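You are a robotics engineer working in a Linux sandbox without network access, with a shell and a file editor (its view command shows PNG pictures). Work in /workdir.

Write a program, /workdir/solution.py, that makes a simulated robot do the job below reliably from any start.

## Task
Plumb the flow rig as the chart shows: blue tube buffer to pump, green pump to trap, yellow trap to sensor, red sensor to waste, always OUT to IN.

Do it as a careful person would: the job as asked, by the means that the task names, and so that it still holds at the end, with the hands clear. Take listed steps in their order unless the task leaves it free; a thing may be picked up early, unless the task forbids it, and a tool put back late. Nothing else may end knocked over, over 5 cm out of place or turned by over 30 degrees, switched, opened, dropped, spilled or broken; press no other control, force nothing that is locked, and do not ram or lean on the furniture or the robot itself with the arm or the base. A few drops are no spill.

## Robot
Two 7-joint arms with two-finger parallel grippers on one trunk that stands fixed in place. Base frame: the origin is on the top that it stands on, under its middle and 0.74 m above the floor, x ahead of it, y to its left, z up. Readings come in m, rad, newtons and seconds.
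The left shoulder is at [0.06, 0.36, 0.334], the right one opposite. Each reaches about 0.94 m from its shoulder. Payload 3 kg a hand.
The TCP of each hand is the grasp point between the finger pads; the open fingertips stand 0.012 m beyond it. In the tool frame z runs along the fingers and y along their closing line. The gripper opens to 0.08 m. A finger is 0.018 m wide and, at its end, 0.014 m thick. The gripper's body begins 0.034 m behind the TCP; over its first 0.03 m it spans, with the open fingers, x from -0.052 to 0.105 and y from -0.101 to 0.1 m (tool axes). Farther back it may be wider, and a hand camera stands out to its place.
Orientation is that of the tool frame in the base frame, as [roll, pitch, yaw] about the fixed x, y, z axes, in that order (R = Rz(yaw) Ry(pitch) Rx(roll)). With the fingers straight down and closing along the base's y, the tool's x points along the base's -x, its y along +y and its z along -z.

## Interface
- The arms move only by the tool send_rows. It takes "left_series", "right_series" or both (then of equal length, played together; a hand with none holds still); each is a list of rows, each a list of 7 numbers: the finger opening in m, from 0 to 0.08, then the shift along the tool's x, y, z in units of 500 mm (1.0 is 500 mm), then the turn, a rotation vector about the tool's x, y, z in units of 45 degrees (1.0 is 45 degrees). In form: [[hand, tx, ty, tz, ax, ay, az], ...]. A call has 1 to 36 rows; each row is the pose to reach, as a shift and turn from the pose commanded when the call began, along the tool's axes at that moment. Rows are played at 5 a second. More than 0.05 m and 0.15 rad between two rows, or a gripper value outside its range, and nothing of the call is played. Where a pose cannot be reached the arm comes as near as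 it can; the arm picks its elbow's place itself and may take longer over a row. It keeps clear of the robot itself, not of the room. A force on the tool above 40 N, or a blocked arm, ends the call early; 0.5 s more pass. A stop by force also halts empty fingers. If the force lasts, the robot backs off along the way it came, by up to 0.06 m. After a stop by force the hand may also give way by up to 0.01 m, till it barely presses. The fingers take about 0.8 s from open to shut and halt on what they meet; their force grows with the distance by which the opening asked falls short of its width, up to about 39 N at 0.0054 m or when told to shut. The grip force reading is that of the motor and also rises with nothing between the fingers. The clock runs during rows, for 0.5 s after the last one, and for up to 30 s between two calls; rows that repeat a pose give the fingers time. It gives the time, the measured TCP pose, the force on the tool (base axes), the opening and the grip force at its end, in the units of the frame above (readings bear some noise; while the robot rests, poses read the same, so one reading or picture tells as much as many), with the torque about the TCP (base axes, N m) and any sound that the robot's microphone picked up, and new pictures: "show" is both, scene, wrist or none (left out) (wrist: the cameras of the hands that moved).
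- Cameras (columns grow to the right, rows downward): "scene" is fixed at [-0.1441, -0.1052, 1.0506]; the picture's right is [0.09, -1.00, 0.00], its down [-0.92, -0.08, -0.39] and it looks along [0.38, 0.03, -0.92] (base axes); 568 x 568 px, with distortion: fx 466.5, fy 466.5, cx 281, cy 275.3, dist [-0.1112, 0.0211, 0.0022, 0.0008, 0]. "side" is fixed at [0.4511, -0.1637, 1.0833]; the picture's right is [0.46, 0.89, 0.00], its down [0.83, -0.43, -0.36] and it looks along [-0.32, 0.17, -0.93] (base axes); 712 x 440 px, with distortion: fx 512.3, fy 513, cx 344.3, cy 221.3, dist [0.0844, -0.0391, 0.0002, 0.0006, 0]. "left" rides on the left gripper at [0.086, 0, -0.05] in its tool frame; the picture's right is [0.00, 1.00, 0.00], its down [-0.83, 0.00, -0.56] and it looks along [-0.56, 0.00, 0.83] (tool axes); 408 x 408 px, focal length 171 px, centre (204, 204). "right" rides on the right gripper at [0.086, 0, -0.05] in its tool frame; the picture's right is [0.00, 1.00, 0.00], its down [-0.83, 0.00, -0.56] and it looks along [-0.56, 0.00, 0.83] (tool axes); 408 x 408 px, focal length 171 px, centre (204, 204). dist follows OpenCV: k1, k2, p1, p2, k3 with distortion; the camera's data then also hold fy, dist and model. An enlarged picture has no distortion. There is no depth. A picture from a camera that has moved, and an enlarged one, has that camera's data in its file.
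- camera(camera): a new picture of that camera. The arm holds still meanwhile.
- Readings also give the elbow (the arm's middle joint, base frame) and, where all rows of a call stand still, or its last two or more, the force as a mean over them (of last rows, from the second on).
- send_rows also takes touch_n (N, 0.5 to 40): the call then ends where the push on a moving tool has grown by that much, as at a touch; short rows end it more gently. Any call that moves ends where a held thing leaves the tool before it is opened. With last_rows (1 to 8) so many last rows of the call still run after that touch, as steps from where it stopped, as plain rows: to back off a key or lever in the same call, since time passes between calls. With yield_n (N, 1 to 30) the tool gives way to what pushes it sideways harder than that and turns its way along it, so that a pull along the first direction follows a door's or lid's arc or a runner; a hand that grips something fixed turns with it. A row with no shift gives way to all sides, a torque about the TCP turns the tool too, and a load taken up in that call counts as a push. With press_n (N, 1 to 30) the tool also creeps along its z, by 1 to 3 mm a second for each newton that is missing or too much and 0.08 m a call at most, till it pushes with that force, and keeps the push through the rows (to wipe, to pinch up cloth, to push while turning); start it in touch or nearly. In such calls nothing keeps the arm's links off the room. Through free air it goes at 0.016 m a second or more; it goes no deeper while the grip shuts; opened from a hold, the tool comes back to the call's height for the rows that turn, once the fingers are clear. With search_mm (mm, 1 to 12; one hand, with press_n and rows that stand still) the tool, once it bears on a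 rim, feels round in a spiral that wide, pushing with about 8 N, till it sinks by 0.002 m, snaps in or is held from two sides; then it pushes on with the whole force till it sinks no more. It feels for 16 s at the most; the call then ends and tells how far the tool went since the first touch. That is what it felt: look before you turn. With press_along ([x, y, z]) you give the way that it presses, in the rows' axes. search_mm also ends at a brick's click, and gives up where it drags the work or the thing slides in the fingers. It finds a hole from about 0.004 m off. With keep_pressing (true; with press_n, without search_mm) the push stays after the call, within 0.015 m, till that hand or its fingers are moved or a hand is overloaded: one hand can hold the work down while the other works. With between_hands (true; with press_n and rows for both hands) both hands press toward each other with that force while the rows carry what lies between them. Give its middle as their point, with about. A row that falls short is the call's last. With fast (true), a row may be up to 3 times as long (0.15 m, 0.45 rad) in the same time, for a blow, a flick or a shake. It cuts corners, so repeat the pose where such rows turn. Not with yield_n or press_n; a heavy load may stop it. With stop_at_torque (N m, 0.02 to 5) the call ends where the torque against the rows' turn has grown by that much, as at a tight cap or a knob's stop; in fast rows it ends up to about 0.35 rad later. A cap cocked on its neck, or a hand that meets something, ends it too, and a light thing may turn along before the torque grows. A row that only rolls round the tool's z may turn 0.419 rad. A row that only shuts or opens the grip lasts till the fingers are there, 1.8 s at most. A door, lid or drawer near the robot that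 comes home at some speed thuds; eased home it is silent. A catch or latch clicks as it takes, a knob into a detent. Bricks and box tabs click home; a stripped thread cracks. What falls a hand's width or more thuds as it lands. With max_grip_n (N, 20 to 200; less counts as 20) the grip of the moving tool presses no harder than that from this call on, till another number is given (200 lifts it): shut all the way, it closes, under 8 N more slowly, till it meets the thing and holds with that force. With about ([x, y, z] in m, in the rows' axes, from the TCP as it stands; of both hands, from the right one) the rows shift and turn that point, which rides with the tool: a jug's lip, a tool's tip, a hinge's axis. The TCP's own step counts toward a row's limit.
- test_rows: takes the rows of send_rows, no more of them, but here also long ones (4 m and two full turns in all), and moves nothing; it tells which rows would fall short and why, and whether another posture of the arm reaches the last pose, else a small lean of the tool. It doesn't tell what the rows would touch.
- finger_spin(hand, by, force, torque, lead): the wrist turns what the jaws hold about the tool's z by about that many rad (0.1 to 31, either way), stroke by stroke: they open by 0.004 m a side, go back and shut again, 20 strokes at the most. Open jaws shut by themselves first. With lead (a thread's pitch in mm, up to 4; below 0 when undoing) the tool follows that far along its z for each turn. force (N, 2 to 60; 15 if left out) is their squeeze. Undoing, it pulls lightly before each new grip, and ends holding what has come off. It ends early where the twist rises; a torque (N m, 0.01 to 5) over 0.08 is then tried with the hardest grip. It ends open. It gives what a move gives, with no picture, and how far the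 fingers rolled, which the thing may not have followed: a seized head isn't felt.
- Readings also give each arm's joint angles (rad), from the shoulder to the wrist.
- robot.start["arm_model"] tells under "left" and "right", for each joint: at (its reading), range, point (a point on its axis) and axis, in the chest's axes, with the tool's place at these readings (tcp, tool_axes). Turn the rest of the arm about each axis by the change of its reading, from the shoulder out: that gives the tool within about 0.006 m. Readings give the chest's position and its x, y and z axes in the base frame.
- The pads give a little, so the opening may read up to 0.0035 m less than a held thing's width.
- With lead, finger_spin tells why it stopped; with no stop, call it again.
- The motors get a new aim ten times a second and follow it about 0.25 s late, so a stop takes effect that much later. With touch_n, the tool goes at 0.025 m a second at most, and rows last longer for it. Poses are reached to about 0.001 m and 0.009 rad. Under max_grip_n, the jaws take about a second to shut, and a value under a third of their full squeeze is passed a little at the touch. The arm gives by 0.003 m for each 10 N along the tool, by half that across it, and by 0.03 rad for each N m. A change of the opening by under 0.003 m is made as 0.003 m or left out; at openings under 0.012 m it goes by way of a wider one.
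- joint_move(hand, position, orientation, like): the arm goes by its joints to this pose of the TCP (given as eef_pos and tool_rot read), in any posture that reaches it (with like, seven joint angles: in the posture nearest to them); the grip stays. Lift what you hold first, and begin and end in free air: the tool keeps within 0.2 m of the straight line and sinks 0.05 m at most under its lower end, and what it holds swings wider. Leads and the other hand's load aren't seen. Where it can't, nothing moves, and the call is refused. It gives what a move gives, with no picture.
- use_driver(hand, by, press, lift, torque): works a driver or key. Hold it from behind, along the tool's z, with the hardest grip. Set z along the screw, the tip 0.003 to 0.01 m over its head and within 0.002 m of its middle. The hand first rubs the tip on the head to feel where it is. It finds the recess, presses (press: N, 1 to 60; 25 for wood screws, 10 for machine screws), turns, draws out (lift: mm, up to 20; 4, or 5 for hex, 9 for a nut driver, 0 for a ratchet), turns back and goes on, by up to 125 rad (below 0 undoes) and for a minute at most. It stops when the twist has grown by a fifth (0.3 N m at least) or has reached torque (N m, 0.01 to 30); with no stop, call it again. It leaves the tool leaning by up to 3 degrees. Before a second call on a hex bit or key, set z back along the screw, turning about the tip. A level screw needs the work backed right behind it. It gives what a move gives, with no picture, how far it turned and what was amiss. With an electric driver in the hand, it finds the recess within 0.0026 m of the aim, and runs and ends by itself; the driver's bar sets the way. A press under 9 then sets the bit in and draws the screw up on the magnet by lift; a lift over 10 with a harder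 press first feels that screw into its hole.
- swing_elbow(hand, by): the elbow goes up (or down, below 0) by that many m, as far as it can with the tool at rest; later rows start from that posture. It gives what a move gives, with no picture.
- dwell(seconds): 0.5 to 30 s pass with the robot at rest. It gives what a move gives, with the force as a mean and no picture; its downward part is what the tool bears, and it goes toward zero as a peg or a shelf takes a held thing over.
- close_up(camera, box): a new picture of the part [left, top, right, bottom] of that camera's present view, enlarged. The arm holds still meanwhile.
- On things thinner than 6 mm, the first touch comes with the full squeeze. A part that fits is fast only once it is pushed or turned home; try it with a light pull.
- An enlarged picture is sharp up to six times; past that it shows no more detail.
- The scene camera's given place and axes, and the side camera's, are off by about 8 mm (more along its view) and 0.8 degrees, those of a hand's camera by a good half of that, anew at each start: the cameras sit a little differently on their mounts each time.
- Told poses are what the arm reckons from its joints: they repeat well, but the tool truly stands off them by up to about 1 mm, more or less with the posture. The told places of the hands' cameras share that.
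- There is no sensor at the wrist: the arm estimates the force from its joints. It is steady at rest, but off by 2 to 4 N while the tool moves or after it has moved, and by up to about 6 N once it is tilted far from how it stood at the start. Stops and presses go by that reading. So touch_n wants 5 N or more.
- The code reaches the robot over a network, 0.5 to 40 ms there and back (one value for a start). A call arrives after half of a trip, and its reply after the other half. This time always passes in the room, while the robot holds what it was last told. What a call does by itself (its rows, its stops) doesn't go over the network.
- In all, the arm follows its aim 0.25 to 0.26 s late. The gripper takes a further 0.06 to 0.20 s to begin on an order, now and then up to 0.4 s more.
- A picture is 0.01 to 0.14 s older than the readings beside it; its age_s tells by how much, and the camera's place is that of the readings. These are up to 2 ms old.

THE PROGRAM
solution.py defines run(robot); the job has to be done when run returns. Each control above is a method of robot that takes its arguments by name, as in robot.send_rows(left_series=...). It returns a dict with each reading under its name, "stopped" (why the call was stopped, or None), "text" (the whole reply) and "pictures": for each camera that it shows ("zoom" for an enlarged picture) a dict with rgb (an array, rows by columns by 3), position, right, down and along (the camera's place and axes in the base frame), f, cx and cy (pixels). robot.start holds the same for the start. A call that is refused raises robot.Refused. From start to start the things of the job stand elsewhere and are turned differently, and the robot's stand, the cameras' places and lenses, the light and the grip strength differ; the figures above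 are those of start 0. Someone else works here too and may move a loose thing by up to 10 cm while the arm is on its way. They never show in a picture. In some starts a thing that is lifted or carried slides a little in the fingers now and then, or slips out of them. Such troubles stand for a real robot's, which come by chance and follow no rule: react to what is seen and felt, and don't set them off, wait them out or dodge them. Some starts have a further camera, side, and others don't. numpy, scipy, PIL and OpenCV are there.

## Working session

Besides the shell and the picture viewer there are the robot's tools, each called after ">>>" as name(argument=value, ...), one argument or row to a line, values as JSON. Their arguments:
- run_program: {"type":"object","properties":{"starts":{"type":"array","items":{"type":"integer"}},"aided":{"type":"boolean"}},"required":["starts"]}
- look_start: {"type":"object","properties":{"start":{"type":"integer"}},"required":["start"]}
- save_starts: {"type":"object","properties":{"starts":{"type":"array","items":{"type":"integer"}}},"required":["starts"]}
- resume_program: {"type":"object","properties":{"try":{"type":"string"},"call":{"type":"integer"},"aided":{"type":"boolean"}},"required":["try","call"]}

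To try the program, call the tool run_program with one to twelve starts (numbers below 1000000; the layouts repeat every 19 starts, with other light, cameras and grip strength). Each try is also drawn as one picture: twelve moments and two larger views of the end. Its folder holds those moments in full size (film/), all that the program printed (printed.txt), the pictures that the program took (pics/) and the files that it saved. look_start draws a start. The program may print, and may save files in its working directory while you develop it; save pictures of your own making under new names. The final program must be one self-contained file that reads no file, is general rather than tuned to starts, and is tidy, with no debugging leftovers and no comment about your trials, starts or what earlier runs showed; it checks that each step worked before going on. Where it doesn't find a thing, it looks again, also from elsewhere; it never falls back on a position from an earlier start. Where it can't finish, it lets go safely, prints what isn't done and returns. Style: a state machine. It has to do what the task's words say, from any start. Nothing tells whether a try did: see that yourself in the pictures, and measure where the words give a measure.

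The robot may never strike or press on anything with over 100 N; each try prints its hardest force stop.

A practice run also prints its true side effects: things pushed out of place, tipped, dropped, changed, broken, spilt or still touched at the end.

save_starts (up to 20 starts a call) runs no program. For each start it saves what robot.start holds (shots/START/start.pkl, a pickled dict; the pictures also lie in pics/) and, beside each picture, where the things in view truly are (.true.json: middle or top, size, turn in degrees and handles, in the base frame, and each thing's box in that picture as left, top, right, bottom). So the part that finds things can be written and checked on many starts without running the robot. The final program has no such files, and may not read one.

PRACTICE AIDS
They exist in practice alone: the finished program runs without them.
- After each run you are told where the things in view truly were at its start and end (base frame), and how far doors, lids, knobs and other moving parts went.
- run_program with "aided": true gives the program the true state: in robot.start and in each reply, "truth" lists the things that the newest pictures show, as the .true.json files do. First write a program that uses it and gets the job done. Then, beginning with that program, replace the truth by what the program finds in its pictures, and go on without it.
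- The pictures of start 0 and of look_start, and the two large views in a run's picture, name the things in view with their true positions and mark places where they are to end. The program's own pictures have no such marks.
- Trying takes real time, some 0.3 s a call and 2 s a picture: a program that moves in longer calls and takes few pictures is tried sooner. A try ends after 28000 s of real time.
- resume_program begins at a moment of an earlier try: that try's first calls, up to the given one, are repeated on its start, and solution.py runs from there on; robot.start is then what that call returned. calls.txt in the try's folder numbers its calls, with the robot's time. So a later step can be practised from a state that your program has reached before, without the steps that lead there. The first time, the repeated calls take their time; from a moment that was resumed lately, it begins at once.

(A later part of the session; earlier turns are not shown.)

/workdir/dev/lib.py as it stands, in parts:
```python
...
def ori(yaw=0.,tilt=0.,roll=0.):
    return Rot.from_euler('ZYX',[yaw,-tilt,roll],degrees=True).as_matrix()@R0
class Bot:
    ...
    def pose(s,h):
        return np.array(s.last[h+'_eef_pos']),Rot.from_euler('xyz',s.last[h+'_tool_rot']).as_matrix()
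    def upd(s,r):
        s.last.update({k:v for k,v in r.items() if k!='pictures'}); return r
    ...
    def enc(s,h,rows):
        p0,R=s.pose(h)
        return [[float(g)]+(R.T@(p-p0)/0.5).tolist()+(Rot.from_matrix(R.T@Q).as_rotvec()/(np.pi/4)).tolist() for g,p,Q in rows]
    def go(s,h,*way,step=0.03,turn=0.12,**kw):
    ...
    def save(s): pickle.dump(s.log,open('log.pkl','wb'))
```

```bash
cd /workdir && cat > dev/kin.py <<'EOF'
import numpy as np,pickle
from scipy.spatial.transform import Rotation as Rot
np.set_printoptions(precision=3,suppress=True,linewidth=170)
S=pickle.load(open('/workdir/shots/0/start.pkl','rb'))
def fk(h,q,full=False):
    m=S['arm_model'][h]; R=np.eye(3); t=np.array([0,0,0.334]); pts=[];axs=[]
    for a,p,d in zip(m['axis'],m['point'],np.array(q)-m['at']):
        a=np.array(a);p=np.array(p); pts.append(R@p+t); axs.append(R@a)
        Q=Rot.from_rotvec(a*d).as_matrix(); t=t+R@(p-Q@p); R=R@Q
    p=R@np.array(m['tcp'])+t; Rt=R@np.array(m['tool_axes']).T
    return (p,Rt,np.array(pts),np.array(axs)) if full else (p,Rt)
if __name__=='__main__':
    for run in ('006','007'):
        L=pickle.load(open(f'runs/{run}_start0/log.pkl','rb')); prev=None
        for p in L:
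            if p['cam'] in('left','right'):
                h=p['cam']; q=p['last'][h+'_joint angles']
                if q==prev: continue
                prev=q
                P,R,pts,ax=fk(h,q,True)
                print(h,p['poses'][h][0],np.array(q),'elbow',np.array(p['last'][h+'_elbow']),'wrist',pts[5],(P-p['poses'][h][0])*1000)
EOF
python3 dev/kin.py
```

```text
left [ 0.239 -0.     0.281] [ 0.562 -0.435  0.539  2.601  0.271  0.941  0.899] elbow [-0.021  0.361  0.65 ] wrist [0.185 0.069 0.487] [ 0.193  0.698 -0.321]
left [0.221 0.079 0.12 ] [ 0.489 -0.22   0.682  2.991  0.218  0.29   0.955] elbow [0.03  0.317 0.656] wrist [0.152 0.153 0.322] [0.196 0.267 0.138]
left [0.21  0.05  0.099] [-0.084 -0.098  1.257  2.876 -0.269  0.333  1.946] elbow [0.061 0.281 0.651] wrist [0.165 0.118 0.309] [-0.022  0.206  0.119]
left [0.22  0.    0.101] [-0.134  0.206  1.131  2.738 -1.037  0.298  1.443] elbow [0.168 0.299 0.636] wrist [0.224 0.1   0.302] [-0.398  0.093  0.08 ]
left [ 0.22  -0.1    0.089] [ 1.117  0.291  0.133  2.424 -0.904  0.48   2.07 ] elbow [0.124 0.203 0.613] wrist [ 0.188 -0.023  0.299] [ 0.163 -0.341  0.373]
left [ 0.24 -0.15  0.06] [ 1.461  0.473 -0.19   2.243 -0.85   0.449  2.072] elbow [0.099 0.147 0.578] wrist [ 0.19  -0.072  0.266] [-0.521  0.302 -0.147]
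left [ 0.2   -0.051  0.16 ] [ 1.134  0.086  0.11   2.419 -0.019  0.909  1.244] elbow [0.098 0.258 0.642] wrist [ 0.19  -0.022  0.382] [-0.032  0.549 -0.557]
right [ 0.241 -0.     0.28 ] [ 0.3   -0.52   0.789  2.587  0.433  0.988  0.77 ] elbow [-0.059 -0.335  0.637] wrist [ 0.177 -0.06   0.487] [-0.239 -0.118 -0.15 ]
right [ 0.221 -0.079  0.119] [ 0.251 -0.267  1.     2.976  0.478  0.309  0.784] elbow [ 0.003 -0.303  0.651] wrist [ 0.14  -0.142  0.319] [0.014 0.375 0.162]
right [ 0.21 -0.05  0.1 ] [-0.232 -0.298  1.576  2.869  0.382  0.351  1.492] elbow [-0.012 -0.258  0.636] wrist [ 0.129 -0.104  0.303] [-0.569  0.349  0.141]
right [0.22 0.   0.1 ] [-0.874 -0.136  2.1    2.824  0.037  0.113  0.675] elbow [ 0.061 -0.25   0.641] wrist [ 0.158 -0.099  0.292] [-0.147  0.551  0.438]
right [0.221 0.1   0.091] [-0.764 -0.546  2.176  2.482  0.321  0.314  1.196] elbow [-0.041 -0.17   0.58 ] wrist [0.12  0.019 0.275] [-0.427  0.419  0.164]
right [0.24  0.15  0.059] [-0.935 -0.712  2.32   2.299  0.218  0.3    1.314] elbow [-0.039 -0.124  0.537] wrist [0.133 0.064 0.238] [-0.291 -0.84  -0.417]
right [0.2  0.05 0.16] [-1.18   0.08   2.433  2.744  0.449  0.253  0.833] elbow [ 0.095 -0.305  0.654] wrist [ 0.156 -0.068  0.347] [-0.216 -0.351 -0.028]
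right [ 0.243 -0.047  0.056] [-0.768 -0.513  2.063  2.885 -0.185 -0.084  1.59 ] elbow [-0.026 -0.176  0.59 ] wrist [ 0.154 -0.133  0.244] [ 0.216 -0.241  0.06 ]
right [ 0.243 -0.047  0.016] [-0.963 -0.637  2.281  2.826 -0.18  -0.175  1.651] elbow [-0.021 -0.135  0.556] wrist [ 0.158 -0.13   0.207] [-0.145  0.295 -0.133]
right [ 0.243 -0.047  0.016] [-0.967 -0.641  2.283  2.831 -0.183 -0.194  1.649] elbow [-0.02  -0.134  0.555] wrist [ 0.159 -0.132  0.206] [-0.122 -0.449 -0.581]
right [0.248 0.224 0.044] [-1.199 -0.778  2.522  2.016 -0.035  0.41   1.511] elbow [ 0.007 -0.091  0.512] wrist [0.156 0.136 0.229] [-0.22  -0.325 -0.443]
right [0.25  0.223 0.055] [-1.189 -0.754  2.506  2.025 -0.038  0.424  1.503] elbow [ 0.007 -0.096  0.519] wrist [0.157 0.136 0.24 ] [ 0.222 -0.089  0.253]
right [0.265 0.224 0.056] [-1.215 -0.759  2.506  2.011 -0.024  0.424  1.468] elbow [ 0.013 -0.094  0.517] wrist [0.17  0.137 0.241] [-0.051  0.359  0.693]
right [0.252 0.221 0.096] [-1.143 -0.665  2.45   2.056 -0.075  0.48   1.501] elbow [ 0.006 -0.115  0.543] wrist [0.158 0.134 0.28 ] [-0.152 -0.04   0.228]
right [0.23 0.1  0.2 ] [-1.19  -0.042  2.409  2.41   0.038  0.705  1.194] elbow [ 0.084 -0.27   0.647] wrist [0.197 0.019 0.407] [ 0.014 -0.439 -0.475]
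```

```bash
cd /workdir && cat > dev/ik.py <<'EOF'
import sys; sys.path.insert(0,'dev')
from kin import *
from lib import ori
from scipy.optimize import least_squares
rng=np.array(S['arm_model']['right']['range'])
def ik(h,p,R,q0,q3):
    def f(q):
        P,Q=fk(h,q); return np.r_[(P-p)*5,Rot.from_matrix(Q@R.T).as_rotvec(),(q[2]-q3)]
    s=least_squares(f,q0); return s.x,s.cost
if __name__=='__main__':
  for p,R in [([0.25,0.05,0.22],ori(0,10)),([0.25,0.1,0.22],ori(0,10)),([0.265,0.274,0.055],ori(0,25)),([0.265,0.274,0.055],ori(0,25,15)),([0.265,0.274,0.055],ori(0,25,-15)),([0.23,0.0,0.015],ori(0,25)),([0.265,-0.086,0.055],ori(0,25))]:
    print(p); q=np.array([1.2,0.3,0,2.4,-0.5,0.5,1.5])
    for q3 in (0.6,0.3,0,-0.3,-0.6,-0.9):
        x,c=ik('right',np.array(p),R,q,q3); P,Q,pts,ax=fk('right',x,True); print('  ',x,round(c,5),pts[3],pts[5])
EOF
python3 dev/ik.py
```

```text
[0.25, 0.05, 0.22]
   [ 0.58  -0.166  0.6    2.573 -0.113  0.642  1.265] 0.0 [ 0.047 -0.313  0.657] [ 0.188 -0.034  0.419]
   [ 0.874 -0.144  0.3    2.571 -0.197  0.649  1.326] 0.0 [ 0.062 -0.319  0.658] [ 0.193 -0.035  0.42 ]
   [ 1.17  -0.137  0.     2.568 -0.264  0.658  1.375] 0.0 [ 0.075 -0.324  0.658] [ 0.197 -0.036  0.421]
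   [ 1.466 -0.142 -0.3    2.565 -0.329  0.67   1.422] 0.0 [ 0.088 -0.329  0.658] [ 0.201 -0.037  0.422]
   [ 1.763 -0.162 -0.6    2.56  -0.404  0.687  1.476] 0.0 [ 0.103 -0.335  0.657] [ 0.206 -0.038  0.422]
   [ 2.06  -0.211 -0.9    2.551 -0.508  0.717  1.55 ] 0.0 [ 0.125 -0.344  0.654] [ 0.212 -0.038  0.424]
[0.25, 0.1, 0.22]
   [ 0.612 -0.011  0.6    2.415 -0.249  0.689  1.401] 0.0 [ 0.086 -0.285  0.651] [0.199 0.013 0.421]
   [ 0.912 -0.009  0.3    2.415 -0.254  0.689  1.405] 0.0 [ 0.087 -0.285  0.651] [0.2   0.013 0.421]
   [ 1.212 -0.009 -0.     2.415 -0.258  0.69   1.408] 0.0 [ 0.088 -0.285  0.651] [0.2   0.013 0.421]
   [ 1.512 -0.009 -0.3    2.415 -0.262  0.691  1.41 ] 0.0 [ 0.089 -0.286  0.651] [0.2   0.013 0.421]
   [ 1.812 -0.01  -0.6    2.414 -0.267  0.692  1.414] 0.0 [ 0.09  -0.286  0.651] [0.201 0.013 0.421]
   [ 2.112 -0.014 -0.9    2.414 -0.275  0.693  1.419] 0.0 [ 0.091 -0.287  0.651] [0.201 0.013 0.422]
[0.265, 0.274, 0.055]
   [ 0.815  0.857  0.6    1.717 -1.201  0.931  2.102] 0.0 [ 0.221 -0.122  0.489] [0.218 0.198 0.261]
   [ 1.056  0.768  0.3    1.738 -0.975  0.779  2.022] 0.0 [ 0.175 -0.108  0.507] [0.212 0.195 0.259]
   [ 1.315  0.736  0.     1.764 -0.729  0.66   1.905] 0.0 [ 0.129 -0.096  0.513] [0.204 0.191 0.255]
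   [ 1.589  0.759 -0.3    1.791 -0.423  0.568  1.73 ] 0.0 [ 0.079 -0.085  0.509] [0.19  0.187 0.249]
   [ 1.877  0.857 -0.6    1.807  0.014  0.525  1.455] 0.0 [ 0.019 -0.076  0.49 ] [0.168 0.187 0.238]
   [ 2.15   1.074 -0.9    1.777  0.588  0.611  1.101] 0.0 [-0.051 -0.072  0.439] [0.141 0.196 0.226]
[0.265, 0.274, 0.055]
   [ 0.724  0.819  0.6    1.847 -1.514  0.655  2.324] 0.0 [ 0.237 -0.142  0.5  ] [0.242 0.158 0.247]
   [ 0.976  0.731  0.3    1.856 -1.33   0.487  2.291] 0.0 [ 0.191 -0.123  0.517] [0.24  0.157 0.245]
   [ 1.24   0.7   -0.     1.878 -1.115  0.343  2.208] 0.0 [ 0.147 -0.108  0.522] [0.236 0.152 0.242]
   [ 1.523  0.72  -0.3    1.922 -0.779  0.208  2.014] 0.0 [ 0.097 -0.094  0.52 ] [0.223 0.144 0.234]
   [ 1.901  0.841 -0.6    1.976  0.192  0.12   1.295] 0.0 [ 0.013 -0.079  0.494] [0.168 0.139 0.206]
   [ 2.222  1.11  -0.9    1.879  1.112  0.341  0.677] 0.0 [-0.074 -0.078  0.429] [0.124 0.167 0.194]
[0.265, 0.274, 0.055]
   [ 0.915  0.964  0.6    1.485 -1.03   1.265  1.97 ] 0.0 [ 0.205 -0.095  0.458] [0.203 0.249 0.27 ]
   [ 1.13   0.876  0.3    1.506 -0.793  1.133  1.883] 0.0 [ 0.163 -0.084  0.476] [0.196 0.247 0.267]
   [ 1.363  0.844 -0.     1.527 -0.555  1.035  1.774] 0.0 [ 0.12  -0.075  0.482] [0.187 0.244 0.264]
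   [ 1.606  0.869 -0.3    1.545 -0.29   0.967  1.636] 0.0 [ 0.074 -0.067  0.478] [0.176 0.243 0.259]
   [ 1.847  0.96  -0.6    1.552  0.027  0.942  1.459] 0.0 [ 0.024 -0.061  0.46 ] [0.162 0.243 0.253]
   [ 2.064  1.14  -0.9    1.537  0.415  0.994  1.245] 0.0 [-0.029 -0.058  0.419] [0.146 0.247 0.244]
[0.23, 0.0, 0.015]
   [ 0.501  0.47   0.6    2.557 -1.675  0.63   2.633] 0.0 [ 0.216 -0.221  0.585] [ 0.212 -0.043  0.235]
   [ 0.813  0.406  0.3    2.554 -1.619  0.499  2.647] 0.0 [ 0.178 -0.2    0.593] [ 0.213 -0.042  0.235]
   [ 1.123  0.388  0.     2.553 -1.567  0.391  2.65 ] 0.0 [ 0.145 -0.183  0.595] [ 0.213 -0.041  0.235]
   [ 1.433  0.406 -0.3    2.555 -1.505  0.283  2.643] 0.0 [ 0.111 -0.168  0.593] [ 0.213 -0.042  0.235]
   [ 1.746  0.468 -0.6    2.564 -1.401  0.153  2.605] 0.0 [ 0.07  -0.152  0.585] [ 0.211 -0.045  0.235]
   [ 2.13   0.624 -0.898  2.664 -0.808 -0.066  2.169] 1e-05 [-0.005 -0.134  0.56 ] [ 0.187 -0.073  0.223]
[0.265, -0.086, 0.055]
   [ 0.273  0.197  0.6    2.769 -1.78   0.444  2.582] 0.0 [ 0.171 -0.28   0.631] [ 0.245 -0.133  0.274]
   [ 0.582  0.171  0.3    2.765 -1.772  0.388  2.602] 0.0 [ 0.157 -0.267  0.632] [ 0.246 -0.131  0.275]
   [ 0.889  0.165  0.     2.76  -1.767  0.341  2.619] 0.0 [ 0.144 -0.257  0.632] [ 0.247 -0.13   0.275]
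   [ 1.196  0.174 -0.3    2.755 -1.763  0.294  2.638] 0.0 [ 0.131 -0.246  0.632] [ 0.247 -0.128  0.275]
   [ 1.504  0.205 -0.6    2.749 -1.761  0.235  2.664] 0.0 [ 0.115 -0.232  0.63 ] [ 0.248 -0.126  0.276]
   [ 1.818  0.281 -0.9    2.736 -1.765  0.139  2.715] 0.0 [ 0.089 -0.212  0.623] [ 0.25  -0.122  0.276]
```

```bash
cd /workdir && cat > dev/e6.py <<'EOF'
def run(robot):
    b=Bot(robot); h='right'
    def t(*way):
        r=robot.test_rows(**{h+'_series':b.enc(h,[(0.03,np.array(p,float),R) for p,R in way])})
        tx=r['text']; b.log.append((way,tx))
        if 'short' not in tx: return ' .'
        c='B' if "robot's body" in tx else 'A' if 'other arm' in tx else 'J'
        return ' '+(c if 'no clear posture' in tx else c.lower())
    b.go('left',([0.50,0.2,0.42],ori()),([0.42,0.42,0.45],ori()))
    b.go(h,([0.40,-0.2,0.4],ori()),([0.28,-0.05,0.32],ori()))
    for like in ([1.2,-0.3,0,2.55,0,0.95,1.1],[1.9,-0.4,-0.8,2.55,-0.3,0.95,1.3],[0.4,-0.45,0.75,2.55,0.3,0.95,0.9],[-0.8,-0.5,2.0,2.55,0.5,0.95,0.8]):
        r=b.upd(robot.joint_move(hand=h,position=[0.24,0.0,0.28],orientation=list(Rot.from_matrix(ori()).as_euler('xyz')),like=like))
        print('POSTURE',r[h+'_joint angles'],r[h+'_elbow'],r['time_s'])
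        for ys in (0.0,0.1):
          for roll in (0,-12,12):
            st=''
            for yp in (-0.15,-0.1,-0.05,0,0.05,0.1,0.15,0.2,0.225,0.25,0.275,0.3):
                R=ori(0,25); Q=Rot.from_euler('x',roll,degrees=True).as_matrix()@R
                st+=t(([0.225,ys,0.12],R),([0.225,ys,0.015],R),([0.225,ys,0.05],R),([0.24,yp,0.045],Q),([0.272,yp,0.055],Q))
            print('ys',ys,'roll',roll,st)
        if like[0] in(1.2,-0.8):
          for tilt in (25,0,-25):
            print('tilt',tilt,' yaw -60 -30 0 30 60; y=-0.2..0.28')
            for x in (0.25,0.21,0.17,0.13,0.10):
                st=''
                for yaw in (-60,-30,0,30,60):
                    for y in (-0.2,-0.13,-0.06,0.0,0.06,0.13,0.2,0.26):
                        st+=t(([x,y,0.12],ori(yaw,tilt)),([x,y,0.014],ori(yaw,tilt)))
                    st+=' |'
                print('%.2f'%x,st)
    b.save()
EOF
cat dev/lib.py dev/e6.py > solution.py
```

```text
(no output)
```

>>> run_program(
  starts=[0],
)

```text
start 0: the program ran to its end; ended at 74 s after 1494 calls; force stops 0; side effects: none; picture: runs/009_start0/film.png
truly, at the start (base frame, m): yellow tube middle [0.148, 0.188, 0.003]; yellow connector middle [0.249, 0.223, 0.007], turned -84.0 degrees; yellow connector middle [0.254, 0.173, 0.007], turned -84.0 degrees; red tube middle [0.149, 0.017, 0.003]; red connector middle [0.247, 0.064, 0.007], turned -75.0 degrees; red connector middle [0.253, 0.018, 0.007], turned -75.0 degrees; blue tube middle [0.14, -0.062, 0.003]; blue connector middle [0.248, -0.047, 0.007], turned -92.0 degrees; blue connector middle [0.239, -0.093, 0.007], turned -94.0 degrees; green tube middle [0.035, -0.101, 0.004]; green connector middle [0.134, -0.059, 0.007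], turned -80.0 degrees; green connector middle [0.141, -0.112, 0.007], turned -82.0 degrees; plumbing chart middle [0.519, 0.045, 0.133], turned -86.0 degrees
truly, at the end (base frame, m): yellow tube middle [0.148, 0.188, 0.003]; yellow connector middle [0.249, 0.223, 0.007], turned -84.0 degrees; yellow connector middle [0.254, 0.173, 0.007], turned -84.0 degrees; red tube middle [0.149, 0.017, 0.003]; red connector middle [0.247, 0.064, 0.007], turned -75.0 degrees; red connector middle [0.253, 0.018, 0.007], turned -75.0 degrees; blue tube middle [0.14, -0.062, 0.003]; blue connector middle [0.248, -0.047, 0.007], turned -92.0 degrees; blue connector middle [0.239, -0.093, 0.007], turned -94.0 degrees; green tube middle [0.035, -0.101, 0.004]; green connector middle [0.134, -0.059, 0.007], turned -80.0 degrees; green connector middle [0.141, -0.112, 0.007], turned -82.0 degrees; plumbing chart middle [0.519, 0.045, 0.133], turned -86.0 degrees
] [0.1428, -0.4391, 0.6399] 37.0
ys 0.0 roll 0  j . . . . . . . . . b B
ys 0.0 roll -12  . . . . . . . . . . a B
ys 0.0 roll 12  j j . . . . . . . . b B
ys 0.1 roll 0  j . . . . . . . . . b B
ys 0.1 roll -12  . . . . . . . . . . b A
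ys 0.1 roll 12  b j . . . . . . . . b B
POSTURE [0.422, -0.473, 0.674, 2.595, 0.356, 0.958, 0.827] [-0.04, -0.3488, 0.645] 42.9
ys 0.0 roll 0  b . . . . . . . . . b B
ys 0.0 roll -12  . . . . . . . . . . a B
ys 0.0 roll 12  j j . . . . . . . . b B
ys 0.1 roll 0  j . . . . . . . . . b B
ys 0.1 roll -12  . . . . . . . . . . a A
ys 0.1 roll 12  j j . . . . . . . . b B
POSTURE [-0.079, -0.848, 1.101, 2.55, 0.801, 1.203, 0.482] [-0.146, -0.2701, 0.5711] 47.4
ys 0.0 roll 0  j . . . . . . . . . b B
ys 0.0 roll -12  . . . . . . . . . . a B
ys 0.0 roll 12  j j . . . . . . . . b B
ys 0.1 roll 0  j . . . . . . . . . b B
ys 0.1 roll -12  . . . . . . . . . . a A
ys 0.1 roll 12  j j . . . . . . . . b B
tilt 25  yaw -60 -30 0 30 60; y=-0.2..0.28
0.25  . . . . . b a A | j . . . . . . A | j . . . . . . a | j . b . . . . B | j . . . . . . . |
0.21  . . . b b b A A | j . . . . . A A | J j . . . . a A | J j j . . . . B | J j . . . . . B |
0.17  j . b b b b A A | J . B b b a A A | J j . B . . A A | J j . . B . B A | J j . . . . . B |
0.13  j . b B B b A A | J . B B B b A A | J j B B B B A A | J j . B B . B A | J j B B . . . B |
0.10  j B B B B b B A | J . B B B b A A | J j B B B b A A | J j B B B . B A | J j B B B B . B |
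tilt 0  yaw -60 -30 0 30 60; y=-0.2..0.28
0.25  j . . . . . . a | j . . . . . . . | j . . . . . . . | j . . . . . . . | j . . . . . . . |
0.21  j . . . . . . A | j . . . . . . B | j . . . . . . B | j . . . . . . B | j . . . . . . B |
0.17  J j . . . . A A | J j . . . . B A | j j . . . . . B | J j . . . . B A | J j . . . . B A |
0.13  J j b b B . A A | J j . . . . B A | J j . B . . B A | J j . . . . B A | J j . . . . B A |
0.10  J j b B B b B A | J j B . B . A A | J j . B . . A A | J j . . B . A A | J j B B . . a A |
tilt -25  yaw -60 -30 0 30 60; y=-0.2..0.28
0.25  j . . . . . . . | . . . . . . . . | . . . . . . . . | . . . . . . . . | . . . . . . . . |
0.21  j j . . . . . . | . . . . . . . . | . . . . . . . . | . . . . . . . . | . . . . . . . B |
0.17  J j . . . . . B | J . . . . . . B | . . . . . . . B | . . . . . . A A | . . . . . . A A |
0.13  J j . . . . B A | J j . . . . . A | J . . . . . B A | . . . . . . A A | . . . . . . A A |
0.10  J j . b B . B A | J j . . . . . A | J . . . . . A A | j . . . . . A A | B . B b . . A A |
```

```bash
cd /workdir; cat runs/008_start0/printed.txt
```

```text
cat: runs/008_start0/printed.txt: No such file or directory
```

```bash
cd /workdir && ls runs; head -32 runs/009_start0/printed.txt; python3 -c "
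import pickle
L=pickle.load(open('runs/009_start0/log.pkl','rb'))
for w,t in L[:72]:
    if 'short' in t and w[-1][0][1]>0: print(w[0][0][1],w[-1][0],t[28:])
"
```

```text
002_start0
003_start0
004_start0
005_start0
006_start0
007_start0
009_start0
go left t 2.8 p [0.4197 0.4205 0.4497] err [-0.3  0.5 -0.3] [-0.21 -0.11 -0.02] F [-1.8, 1.3, 0.8] w 0.08 0.1 stop None
go right t 6.1 p [ 0.2801 -0.0497  0.3197] err [ 0.1  0.3 -0.3] [-0.32  0.   -0.09] F [1.2, -0.4, -0.4] w 0.08 0.0 stop None
POSTURE [1.197, -0.377, -0.091, 2.608, -0.037, 0.909, 1.133] [0.052, -0.4, 0.6581] 8.2
ys 0.0 roll 0  j . . . . . . . . . b B
ys 0.0 roll -12  . . . . . . . . . . b B
ys 0.0 roll 12  j j . . . . . . . . b B
ys 0.1 roll 0  j . . . . . . . . . b B
ys 0.1 roll -12  . . . . . . . . . . b B
ys 0.1 roll 12  b j . . . . . . . . b B
tilt 25  yaw -60 -30 0 30 60; y=-0.2..0.28
0.25  . . . . . b a a | j . . . . . . A | b . . . . . . a | b . . . . . . . | j . . . . . . . |
0.21  . . . b b b A A | j . . . . . A A | B j . . . . a A | B b j . . . . B | J j . . . . . B |
0.17  j . b b b b A A | J . b b b a A A | J j . B . . A A | J b . . . . B A | B j . . . . . B |
0.13  j . b B B b A A | J . B B B b A A | J j B J B B A A | B b . B J . B A | J b B B . . . B |
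0.10  j B B B B b B A | J . B B J b A A | B j B B B b A A | B b B B B . B A | B j B J B B . B |
tilt 0  yaw -60 -30 0 30 60; y=-0.2..0.28
0.25  j . . . . . . a | j . . . . . . . | j . . . . . . . | j . . . . . . . | j . . . . . . . |
0.21  j . . . . . . A | j . . . . . . B | j . . . . . . B | j . . . . . . B | j . . . . . . A |
0.17  J j . . . . A A | J j . . . . B A | j j . . . . . B | J j . . . . B A | B j . . . . B A |
0.13  J j b b B . A A | J j . . . . B A | J j . B . . B A | J j . . . . B A | J j . . . . B A |
0.10  J j b B B b B A | J j B . B . A A | J j . B . . A A | J j . . B . A A | B j B B . . a A |
tilt -25  yaw -60 -30 0 30 60; y=-0.2..0.28
0.25  j . . . . . . . | . . . . . . . . | . . . . . . . . | . . . . . . . . | . . . . . . . . |
0.21  j j . . . . . . | j . . . . . . . | . . . . . . . . | . . . . . . . . | . . . . . . . B |
0.17  J j . . . . . B | J . . . . . . B | . . . . . . . B | . . . . . . B B | . . . . . . B A |
0.13  J j . . . . . A | J j . . . . . A | J . . . . . B A | . . . . . . A A | B . . . . . B A |
0.10  J j . b B . B A | J j . . . . . A | J . . . . . A A | j . . . . . A A | B . B b . . A A |
POSTURE [1.871, -0.506, -0.749, 2.594, -0.414, 0.974, 1.428] [0.1428, -0.4391, 0.6399] 37.0
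ys 0.0 roll 0  j . . . . . . . . . b B
ys 0.0 roll -12  . . . . . . . . . . a B
ys 0.0 roll 12  j j . . . . . . . . b B
ys 0.1 roll 0  j . . . . . . . . . b B
0.0 [0.272, 0.275, 0.055]  row 4 (row 4: the arm would meet the robot's body; short by 0.019 m and 0.0 rad; another posture of the arm reaches the last pose)
0.0 [0.272, 0.3, 0.055]  row 4, 5 (row 4: the arm would meet the robot's body; short by 0.044 m and 0.0 rad; no clear posture reaches the last pose from here; it does with the tool turned by [0.0, 0.262, 0.0] rad about the base axes)
0.0 [0.272, 0.275, 0.055]  row 4 (row 4: the arm would meet the robot's body; short by 0.022 m and 0.017 rad; another posture of the arm reaches the last pose)
0.0 [0.272, 0.3, 0.055]  row 4, 5 (row 4: the arm would meet the robot's body; short by 0.054 m and 0.035 rad; no clear posture reaches the last pose from here; it does with the tool turned by [0.175, 0.192, 0.035] rad about the base axes)
0.0 [0.272, 0.275, 0.055]  row 4 (row 4: the arm would meet the robot's body; short by 0.014 m and 0.017 rad; another posture of the arm reaches the last pose)
0.0 [0.272, 0.3, 0.055]  row 4, 5 (row 4: the arm would meet the robot's body; short by 0.04 m and 0.035 rad; no clear posture reaches the last pose from here; it does with the tool turned by [0.0, 0.262, 0.052] rad about the base axes)
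0.1 [0.272, 0.275, 0.055]  row 4 (row 4: the arm would meet the robot's body; short by 0.019 m and 0.0 rad; another posture of the arm reaches the last pose)
0.1 [0.272, 0.3, 0.055]  row 4, 5 (row 4: the arm would meet the robot's body; short by 0.045 m and 0.0 rad; no clear posture reaches the last pose from here; it does with the tool turned by [0.0, 0.262, 0.0] rad about the base axes)
0.1 [0.272, 0.275, 0.055]  row 4 (row 4: the arm would meet the robot's body; short by 0.022 m and 0.035 rad; another posture of the arm reaches the last pose)
0.1 [0.272, 0.3, 0.055]  row 4, 5 (row 4: the arm would meet the robot's body; short by 0.048 m and 0.035 rad; no clear posture reaches the last pose from here; it does with the tool turned by [0.175, 0.192, 0.035] rad about the base axes)
0.1 [0.272, 0.275, 0.055]  row 4 (row 4: the arm would meet the robot's body; short by 0.015 m and 0.017 rad; another posture of the arm reaches the last pose)
0.1 [0.272, 0.3, 0.055]  row 4, 5 (row 4: the arm would meet the robot's body; short by 0.043 m and 0.052 rad; no clear posture reaches the last pose from here; it does with the tool turned by [0.0, 0.262, 0.052] rad about the base axes)
```

```bash
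cd /workdir && sed -n 17,22p runs/007_start0/calls.txt && cat > dev/e7.py <<'EOF'
def tell(b,col=None):
    r=b.r.camera(camera='right')
    for t in r['truth']:
        if 'connector' in t['name'] and (col is None or t['name'].startswith(col)) and t['centre'][2]>0.02: print('  T',t['name'],t['centre'],t['yaw'],t['tilt'],t['foot_top_z'])
    return r
def run(robot):
    b=Bot(robot); h='right'; b.grip[h]=0.0
    R=ori(0,19); ex=np.array([1.,0,0])
    home=np.array([0.2645,0.224,0.0545])
    for dy,dz in [(0,0),(1.5,0),(-1.5,0),(0,1.5),(0,-1.5),(2.5,0),(-2.5,0),(0,2.5),(0,-2.5),(3.5,0),(0,-3.5),(0,3.5)]:
        p=home+np.array([0,dy,dz])*0.001
        print('OFF',dy,dz)
        b.go(h,(p-0.014*ex,R),step=0.005); tell(b,'blue')
        b.go(h,(p-0.003*ex,R),(p-0.003*ex,R),step=0.002); tell(b,'blue')
        q,_=b.pose(h)
        b.go(h,(q-0.014*ex,R),step=0.005)
EOF
cat dev/lib.py dev/e7.py > solution.py
```

```text
17 19.8 s send_rows
18 20.6 s send_rows
19 20.6 s camera
20 20.7 s close_up
21 21.8 s send_rows
22 23.0 s send_rows
```

>>> resume_program(
  try="007_start0",
  call=19,
  aided=true,
)

```text
start 0: the program ran to its end; ended at 69 s after 60 calls; force stops 0; side effects: rig blue tube a is still touched; picture: runs/010_start0/film.png
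truly, at the start (base frame, m): yellow tube middle [0.148, 0.188, 0.003]; yellow connector middle [0.249, 0.223, 0.007], turned -84.0 degrees; yellow connector middle [0.254, 0.173, 0.007], turned -84.0 degrees; red tube middle [0.149, 0.017, 0.003]; red connector middle [0.247, 0.064, 0.007], turned -75.0 degrees; red connector middle [0.253, 0.018, 0.007], turned -75.0 degrees; blue tube middle [0.14, -0.062, 0.003]; blue connector middle [0.248, -0.047, 0.007], turned -92.0 degrees; blue connector middle [0.239, -0.093, 0.007], turned -94.0 degrees; green tube middle [0.035, -0.101, 0.004]; green connector middle [0.134, -0.059, 0.007], turned -80.0 degrees; green connector middle [0.141, -0.112, 0.007], turned -82.0 degrees; plumbing chart middle [0.519, 0.045, 0.133], turned -86.0 degrees
truly, at the end (base frame, m): yellow tube middle [0.148, 0.188, 0.003]; yellow connector middle [0.249, 0.223, 0.007], turned -84.0 degrees; yellow connector middle [0.254, 0.173, 0.007], turned -84.0 degrees; red tube middle [0.149, 0.017, 0.003]; red connector middle [0.247, 0.064, 0.007], turned -75.0 degrees; red connector middle [0.253, 0.018, 0.007], turned -75.0 degrees; blue tube middle [0.163, 0.103, 0.016]; blue connector middle [0.251, 0.225, 0.048], turned -90.0 degrees; blue connector middle [0.207, -0.062, 0.007], turned -150.0 degrees; green tube middle [0.057, -0.031, 0.004]; green connector middle [0.158, 0.052, 0.01], turned -62.0 degrees; green connector middle [0.148, -0.114, 0.007], turned -111.0 degrees; plumbing chart middle [0.519, 0.045, 0.133], turned -86.0 degrees
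2] [-0.02 -0.02 -0.21] F [0.5, 1.2, -1.9] w 0.0117 39.0 stop None
  T blue connector [0.254, 0.224, 0.049] -90.0 91 [0.041, 0.056]
go right t 51.4 p [0.2586 0.2235 0.0563] err [-2.9 -0.5 -0.7] [0.3  0.21 0.31] F [-7.6, -2.2, 1.7] w 0.0116 39.3 stop None
  T blue connector [0.262, 0.224, 0.047] -90.0 90 [0.039, 0.054]
go right t 52.6 p [0.2473 0.2244 0.056 ] err [ 2.7  0.9 -0.3] [-0.3  -0.08  0.1 ] F [-1.0, 0.7, 1.8] w 0.0117 39.4 stop None
OFF 0 -2.5
go right t 53.5 p [0.2505 0.224  0.0523] err [0.  0.  0.3] [ 0.3  -0.02 -0.39] F [1.0, 1.9, 0.9] w 0.0117 39.0 stop None
  T blue connector [0.254, 0.225, 0.043] -90.0 91 [0.035, 0.05]
go right t 55.5 p [0.2559 0.2241 0.052 ] err [-5.6  0.1  0. ] [-0.36  0.21  0.26] F [-11.8, -1.6, 2.4] w 0.0116 39.0 stop None
  T blue connector [0.259, 0.225, 0.042] -90.0 90 [0.035, 0.05]
go right t 56.7 p [0.2475 0.2239 0.0518] err [ 5.6 -0.2 -0.2] [ 0.3  -0.54  0.08] F [-0.1, 0.9, -0.2] w 0.0117 39.0 stop None
OFF 3.5 0
go right t 57.7 p [0.2503 0.2271 0.054 ] err [-0.2 -0.4 -0.5] [ 0.3  -0.02 -0.39] F [1.4, 0.4, 0.3] w 0.0117 38.7 stop None
  T blue connector [0.254, 0.228, 0.045] -90.0 91 [0.037, 0.052]
go right t 59.7 p [0.2558 0.2279 0.0545] err [-5.7  0.4  0. ] [-0.3   0.21  0.45] F [-12.0, -0.4, 0.3] w 0.0116 39.2 stop None
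  T blue connector [0.259, 0.229, 0.045] -90.0 90 [0.038, 0.052]
go right t 60.9 p [0.2475 0.2277 0.0542] err [ 5.7 -0.2 -0.3] [-0.19 -0.08 -0.39] F [0.9, 2.0, -1.2] w 0.0116 39.1 stop None
OFF 0 -3.5
go right t 61.8 p [0.2502 0.2244 0.0519] err [-0.3  0.4  0.9] [0.3  0.04 0.2 ] F [0.1, 1.5, 0.9] w 0.0117 38.9 stop None
  T blue connector [0.254, 0.225, 0.042] -90.0 91 [0.035, 0.05]
go right t 63.8 p [0.256  0.2247 0.051 ] err [-5.5  0.7  0. ] [-0.3   0.44  0.1 ] F [-12.7, 0.2, 2.0] w 0.0116 39.4 stop None
  T blue connector [0.259, 0.225, 0.041] -90.0 90 [0.034, 0.049]
go right t 65.0 p [0.2475 0.2238 0.0511] err [ 5.5 -0.9  0.1] [ 0.36 -0.48 -0.08] F [0.8, 0.7, -0.6] w 0.0116 39.0 stop None
OFF 0 3.5
go right t 66.0 p [0.2509 0.224  0.0578] err [ 0.4  0.  -0.2] [-0.19 -0.14 -0.09] F [-0.8, 0.6, -1.0] w 0.0116 39.2 stop None
  T blue connector [0.254, 0.225, 0.048] -90.0 91 [0.041, 0.056]
go right t 67.9 p [0.2587 0.2235 0.0565] err [-2.8 -0.5 -1.5] [ 0.09  0.38 -0.06] F [-7.5, -0.9, -0.9] w 0.0117 39.1 stop None
  T blue connector [0.262, 0.224, 0.047] -90.0 90 [0.04, 0.054]
go right t 69.1 p [0.2475 0.2241 0.0579] err [2.8 0.6 1.4] [-0.19 -0.37 -0.03] F [0.6, -0.4, -0.7] w 0.0116 39.0 stop None
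```

```bash
cd /workdir; awk '/OFF/{o=$0;n=0} {n++} n==3||n==4||n==5{printf "%s | ", (n==3? o " " $4 $5 $6 " " $8 : n==4? $7 $8 $9 " F" $(NF-7) $(NF-6) $(NF-5) : $4 $5 $6)} n==5{print ""}' runs/010_start0/printed.txt
```

```text
OFF 0 0 [0.254,0.225,0.045] 91 | 0.22450.0547]err F[-13.2,-1.3,0.8] | [0.259,0.225,0.045] | 
OFF 1.5 0 [0.254,0.227,0.045] 91 | 0.22560.0547]err F[-12.5,0.1,-0.4] | [0.259,0.226,0.045] | 
OFF -1.5 0 [0.254,0.223,0.046] 90 | 0.22260.0537]err F[-13.2,-1.1,-1.3] | [0.259,0.223,0.044] | 
OFF 0 1.5 [0.253,0.225,0.046] 90 | 0.22370.0565]err F[-7.5,-2.7,2.4] | [0.262,0.224,0.047] | 
OFF 0 -1.5 [0.254,0.225,0.044] 91 | 0.22470.0526]err F[-12.2,1.2,0.9] | [0.259,0.225,0.043] | 
OFF 2.5 0 [0.254,0.226,0.046] 91 | 0.22670.0538]err F[-10.1,-1.8,0.5] | [0.259,0.227,0.044] | 
OFF -2.5 0 [0.254,0.222,0.045] 91 | 0.22180.0546]err F[-12.6,-0.8,0.7] | [0.259,0.222,0.045] | 
OFF 0 2.5 [0.254,0.224,0.049] 91 | 0.22350.0563]err F[-7.6,-2.2,1.7] | [0.262,0.224,0.047] | 
OFF 0 -2.5 [0.254,0.225,0.043] 91 | 0.22410.052] F[-11.8,-1.6,2.4] | [0.259,0.225,0.042] | 
OFF 3.5 0 [0.254,0.228,0.045] 91 | 0.22790.0545]err F[-12.0,-0.4,0.3] | [0.259,0.229,0.045] | 
OFF 0 -3.5 [0.254,0.225,0.042] 91 | 0.22470.051] F[-12.7,0.2,2.0] | [0.259,0.225,0.041] | 
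OFF 0 3.5 [0.254,0.225,0.048] 91 | 0.22350.0565]err F[-7.5,-0.9,-0.9] | [0.262,0.224,0.047] | 
```

```bash
cd /workdir && cat > dev/e8.py <<'EOF'
def tell(b,col=None):
    r=b.r.camera(camera='right')
    for t in r['truth']:
        if 'connector' in t['name'] and (col is None or t['name'].startswith(col)) and t['centre'][2]>0.02: print('  T',t['name'],t['centre'],t['yaw'],t['tilt'],t['foot_top_z'])
    return r
def run(robot):
    b=Bot(robot); h='right'; b.grip[h]=0.0
    R=ori(0,24); ex=np.array([1.,0,0])
    home=np.array([0.2645,0.224,0.0545])
    for dy,dz in [(0,0),(2.5,-1.5),(-3,3)]:
        p=home+np.array([0,dy,dz])*0.001
        print('OFF',dy,dz)
        b.go(h,(p-0.012*ex,R),step=0.005); tell(b,'blue')
        q,Q=b.pose(h)
        r=b.upd(robot.send_rows(right_series=[[0,0,0,0,0,0,0]]*3,press_n=30,search_mm=5,press_along=(Q.T@ex).tolist()))
        print([l for l in r['text'].split('\n') if not l.startswith(('left','chest'))], r.keys()); tell(b,'blue')
        for k in range(12):
            q,Q=b.pose(h)
            r=b.go(h,(q-0.002*ex,Q),step=0.005)
            if r['right_eef_pos'][0]<0.252: break
        tell(b,'blue')
EOF
cat dev/lib.py dev/e8.py > solution.py
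```

```text
(no output)
```

>>> resume_program(
  try="007_start0",
  call=19,
  aided=true,
)

```text
start 0: the program ran to its end; ended at 56 s after 36 calls; force stops 0; side effects: rig blue tube a is still touched; picture: runs/011_start0/film.png
truly, at the start (base frame, m): yellow tube middle [0.148, 0.188, 0.003]; yellow connector middle [0.249, 0.223, 0.007], turned -84.0 degrees; yellow connector middle [0.254, 0.173, 0.007], turned -84.0 degrees; red tube middle [0.149, 0.017, 0.003]; red connector middle [0.247, 0.064, 0.007], turned -75.0 degrees; red connector middle [0.253, 0.018, 0.007], turned -75.0 degrees; blue tube middle [0.14, -0.062, 0.003]; blue connector middle [0.248, -0.047, 0.007], turned -92.0 degrees; blue connector middle [0.239, -0.093, 0.007], turned -94.0 degrees; green tube middle [0.035, -0.101, 0.004]; green connector middle [0.134, -0.059, 0.007], turned -80.0 degrees; green connector middle [0.141, -0.112, 0.007], turned -82.0 degrees; plumbing chart middle [0.519, 0.045, 0.133], turned -86.0 degrees
truly, at the end (base frame, m): yellow tube middle [0.148, 0.188, 0.003]; yellow connector middle [0.249, 0.223, 0.007], turned -84.0 degrees; yellow connector middle [0.254, 0.173, 0.007], turned -84.0 degrees; red tube middle [0.149, 0.017, 0.003]; red connector middle [0.247, 0.064, 0.007], turned -75.0 degrees; red connector middle [0.253, 0.018, 0.007], turned -75.0 degrees; blue tube middle [0.164, 0.103, 0.014]; blue connector middle [0.254, 0.225, 0.046], turned -89.0 degrees; blue connector middle [0.207, -0.063, 0.007], turned -149.0 degrees; green tube middle [0.057, -0.031, 0.004]; green connector middle [0.158, 0.052, 0.01], turned -62.0 degrees; green connector middle [0.148, -0.114, 0.007], turned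 -111.0 degrees; plumbing chart middle [0.519, 0.045, 0.133], turned -86.0 degrees
T blue connector [0.254, 0.224, 0.045] -89.0 94 [0.037, 0.054]
OFF -3 3
go right t 43.8 p [0.2527 0.2199 0.0576] err [ 0.2 -1.1  0.1] [ 0.35  0.22 -0.34] F [0.1, 1.6, -1.4] w 0.0117 39.1 stop None
  T blue connector [0.256, 0.221, 0.049] -89.0 97 [0.039, 0.058]
['time_s: 50.7', 'right_eef_pos: [0.2653, 0.2234, 0.0554]', 'right_tool_rot: [-3.142, 0.375, 3.14]', 'right_contact_force: [-2.0, 1.5, -0.6]', 'right_mean force: [-10.49, 0.5, 0.26]', 'right_ft_torque: [-0.23, -0.27, 0.0]', 'right_width: 0.0117', 'right_grasp_force: 39.3', 'right_joint angles: [-1.239, -0.75, 2.527, 2.009, 0.08, 0.429, 1.365]', 'right_elbow: [0.0191, -0.0941, 0.5188]', "right joints allow a turn about the tool's z of: [0.873, -5.236]", 'the right tool went since the first touch: [0.0098, 0.0024, -0.0025]', 'heard: snap', 'stopped in row 3 (right hand): it sank and bears again, or is held from two sides; the commanded pose is now the measured one'] dict_keys(['stopped', 'text', 'time_s', 'left_eef_pos', 'left_tool_rot', 'left_contact_force', 'left_mean force', 'left_ft_torque', 'left_width', 'left_grasp_force', 'left_joint angles', 'left_elbow', 'right_eef_pos', 'right_tool_rot', 'right_contact_force', 'right_mean force', 'right_ft_torque', 'right_width', 'right_grasp_force', 'right_joint angles', 'right_elbow', "right joints allow a turn about the tool's z of", 'the right tool went since the first touch', 'chest position', 'chest axes', 'heard', 'stopped in row 3 (right hand)', 'truth', 'pictures'])
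  T blue connector [0.268, 0.224, 0.046] -89.0 94 [0.037, 0.055]
go right t 51.5 p [0.2652 0.2234 0.0553] err [ 1.9  0.  -0.1] [ 0.06 -0.11  0.02] F [3.0, 3.9, -1.5] w 0.0117 38.9 stop None
go right t 52.3 p [0.2651 0.2233 0.0553] err [ 1.9 -0.1  0. ] [ 0.11 -0.11  0.04] F [7.2, 5.5, -2.0] w 0.0117 39.4 stop None
go right t 53.0 p [0.2634 0.2233 0.055 ] err [ 0.3  0.  -0.3] [-0.11  0.   -0.16] F [8.9, 2.3, 0.5] w 0.0117 38.7 stop None
go right t 53.8 p [0.2569 0.2232 0.0549] err [-4.5 -0.1 -0.1] [-0.06  0.11  0.09] F [-0.4, -1.2, -0.9] w 0.0116 38.8 stop None
    ['heard: pop']
go right t 54.5 p [0.2554 0.2235 0.0549] err [0.5 0.3 0. ] [-0.    0.    0.07] F [1.4, 0.9, -0.7] w 0.0117 38.8 stop None
go right t 55.3 p [0.2535 0.2231 0.0547] err [ 0.1 -0.4 -0.2] [0. 0. 0.] F [1.3, 1.7, 0.3] w 0.0117 39.3 stop None
go right t 56.0 p [0.2514 0.2239 0.055 ] err [-0.1  0.8  0.3] [0. 0. 0.] F [1.5, 0.7, 0.4] w 0.0117 38.5 stop None
  T blue connector [0.254, 0.225, 0.046] -89.0 94 [0.037, 0.054]
```

```bash
cd /workdir; cut -c1-900 runs/$(ls runs | tail -1)/printed.txt | head -30
```

```text
OFF 0 0
go right t 21.4 p [0.2522 0.2247 0.0549] err [-0.3  0.7  0.4] [0.4  0.11 0.09] F [0.4, 0.4, 0.5] w 0.0116 39.1 stop None
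  T blue connector [0.256, 0.225, 0.046] -89.0 95 [0.037, 0.055]
['time_s: 25.3', 'right_eef_pos: [0.2648, 0.2233, 0.0554]', 'right_tool_rot: [-3.136, 0.37, -3.131]', 'right_contact_force: [-1.6, 1.1, -0.7]', 'right_mean force: [-11.32, -0.79, 0.29]', 'right_ft_torque: [-0.11, -0.26, 0.0]', 'right_width: 0.0117', 'right_grasp_force: 38.7', 'right_joint angles: [-1.281, -0.731, 2.566, 2.007, 0.016, 0.433, 1.398]', 'right_elbow: [0.0281, -0.0961, 0.523]', "right joints allow a turn about the tool's z of: [0.873, -5.236]", 'the right tool went since the first touch: [0.0078, -0.0002, 0.0012]', 'heard: snap', 'stopped in row 3 (right hand): it sank and bears again, or is held from two sides; the commanded pose is now the measured one'] dict_keys(['stopped', 'text', 'time_s', 'left_eef_pos', 'left_tool_rot', 'left_contact_force', 'left_mean force', 'left_ft_torque', 'left_width', 'left_grasp_force', 'left_joint angles', 'left_elbow', 'right_eef_pos', 'righ
  T blue connector [0.269, 0.224, 0.046] -89.0 93 [0.038, 0.054]
go right t 26.1 p [0.2647 0.2233 0.0554] err [1.9 0.  0. ] [ 0.05 -0.11  0.02] F [2.7, 3.2, -1.5] w 0.0117 39.5 stop None
go right t 26.8 p [0.2646 0.2233 0.0554] err [1.9 0.  0. ] [ 0.05 -0.11 -0.09] F [6.3, 4.9, -2.1] w 0.0117 38.7 stop None
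go right t 27.6 p [0.2638 0.2231 0.0553] err [ 1.2 -0.2 -0.1] [-0.05 -0.06 -0.14] F [7.6, 1.6, -1.1] w 0.0116 38.7 stop None
go right t 28.3 p [0.2619 0.2234 0.0552] err [ 0.1  0.3 -0.1] [0. 0. 0.] F [8.0, 3.2, -0.3] w 0.0117 38.8 stop None
go right t 29.1 p [0.2552 0.2235 0.0552] err [-4.7  0.1  0. ] [-0.11  0.17  0.19] F [0.4, 0.7, -0.3] w 0.0116 39.6 stop None
    ['heard: pop']
go right t 29.8 p [0.2525 0.2231 0.0555] err [-0.7 -0.4  0.3] [0.11 0.   0.04] F [1.1, 1.6, -0.5] w 0.0117 39.1 stop None
go right t 30.6 p [0.2506 0.2229 0.055 ] err [ 0.1 -0.2 -0.5] [-0.11 -0.   -0.04] F [1.4, 1.5, -1.9] w 0.0117 39.0 stop None
  T blue connector [0.254, 0.224, 0.046] -89.0 93 [0.038, 0.054]
OFF 2.5 -1.5
go right t 31.4 p [0.2534 0.2265 0.0528] err [ 0.9  0.  -0.2] [-0.19  0.22 -0.11] F [0.1, 1.1, -0.2] w 0.0117 38.9 stop None
  T blue connector [0.257, 0.227, 0.044] -89.0 95 [0.035, 0.053]
['time_s: 37.7', 'right_eef_pos: [0.265, 0.2234, 0.055]', 'right_tool_rot: [-3.136, 0.372, -3.136]', 'right_contact_force: [-0.6, 0.7, 0.5]', 'right_mean force: [-11.75, 0.67, 0.43]', 'right_ft_torque: [-0.24, -0.08, -0.02]', 'right_width: 0.0116', 'right_grasp_force: 39.1', 'right_joint angles: [-1.26, -0.742, 2.546, 2.005, 0.049, 0.436, 1.381]', 'right_elbow: [0.0238, -0.0948, 0.5209]', "right joints allow a turn about the tool's z of: [0.873, -5.236]", 'the right tool went since the first touch: [0.0099, -0.004, 0.0018]', 'heard: snap', 'stopped in row 3 (right hand): it sank and bears again, or is held from two sides; the commanded pose is now the measured one'] dict_keys(['stopped', 'text', 'time_s', 'left_eef_pos', 'left_tool_rot', 'left_contact_force', 'left_mean force', 'left_ft_torque', 'left_width', 'left_grasp_force', 'left_joint angles', 'left_elbow', 'right_eef_pos', 'right_
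  T blue connector [0.268, 0.224, 0.046] -89.0 94 [0.037, 0.055]
go right t 38.5 p [0.265  0.2234 0.055 ] err [2. 0. 0.] [ 0.   -0.11 -0.11] F [4.2, 2.7, -0.4] w 0.0117 38.7 stop None
go right t 39.2 p [0.2646 0.2233 0.055 ] err [ 1.6 -0.1  0. ] [ 0.11 -0.06  0.04] F [8.0, 4.1, -1.2] w 0.0117 39.4 stop None
go right t 40.0 p [0.2632 0.2236 0.0548] err [ 0.6  0.3 -0.2] [-0.11 -0.   -0.16] F [9.3, 1.9, -0.1] w 0.0116 39.2 stop None
go right t 40.7 p [0.2568 0.2234 0.0545] err [-4.4 -0.2 -0.3] [-0.11  0.11  0.19] F [-1.0, -0.1, 0.6] w 0.0116 39.1 stop None
    ['heard: pop']
go right t 41.5 p [0.2554 0.2234 0.0546] err [0.6 0.  0.1] [0.11 0.06 0.04] F [1.0, 0.7, 0.2] w 0.0117 39.1 stop None
go right t 42.2 p [0.2532 0.223  0.0547] err [-0.2 -0.4  0.1] [0. 0. 0.] F [-0.5, 0.7, -0.9] w 0.0117 38.9 stop None
go right t 43.0 p [0.2511 0.224  0.0544] err [-0.1  1.  -0.3] [-0.05 -0.06 -0.02] F [1.9, 1.1, -0.1] w 0.0117 39.3 stop None
  T blue connector [0.254, 0.224, 0.045] -89.0 94 [0.037, 0.054]
OFF -3 3
go right t 43.8 p [0.2527 0.2199 0.0576] err [ 0.2 -1.1  0.1] [ 0.35  0.22 -0.34] F [0.1, 1.6, -1.4] w 0.0117 39.1 stop None
```

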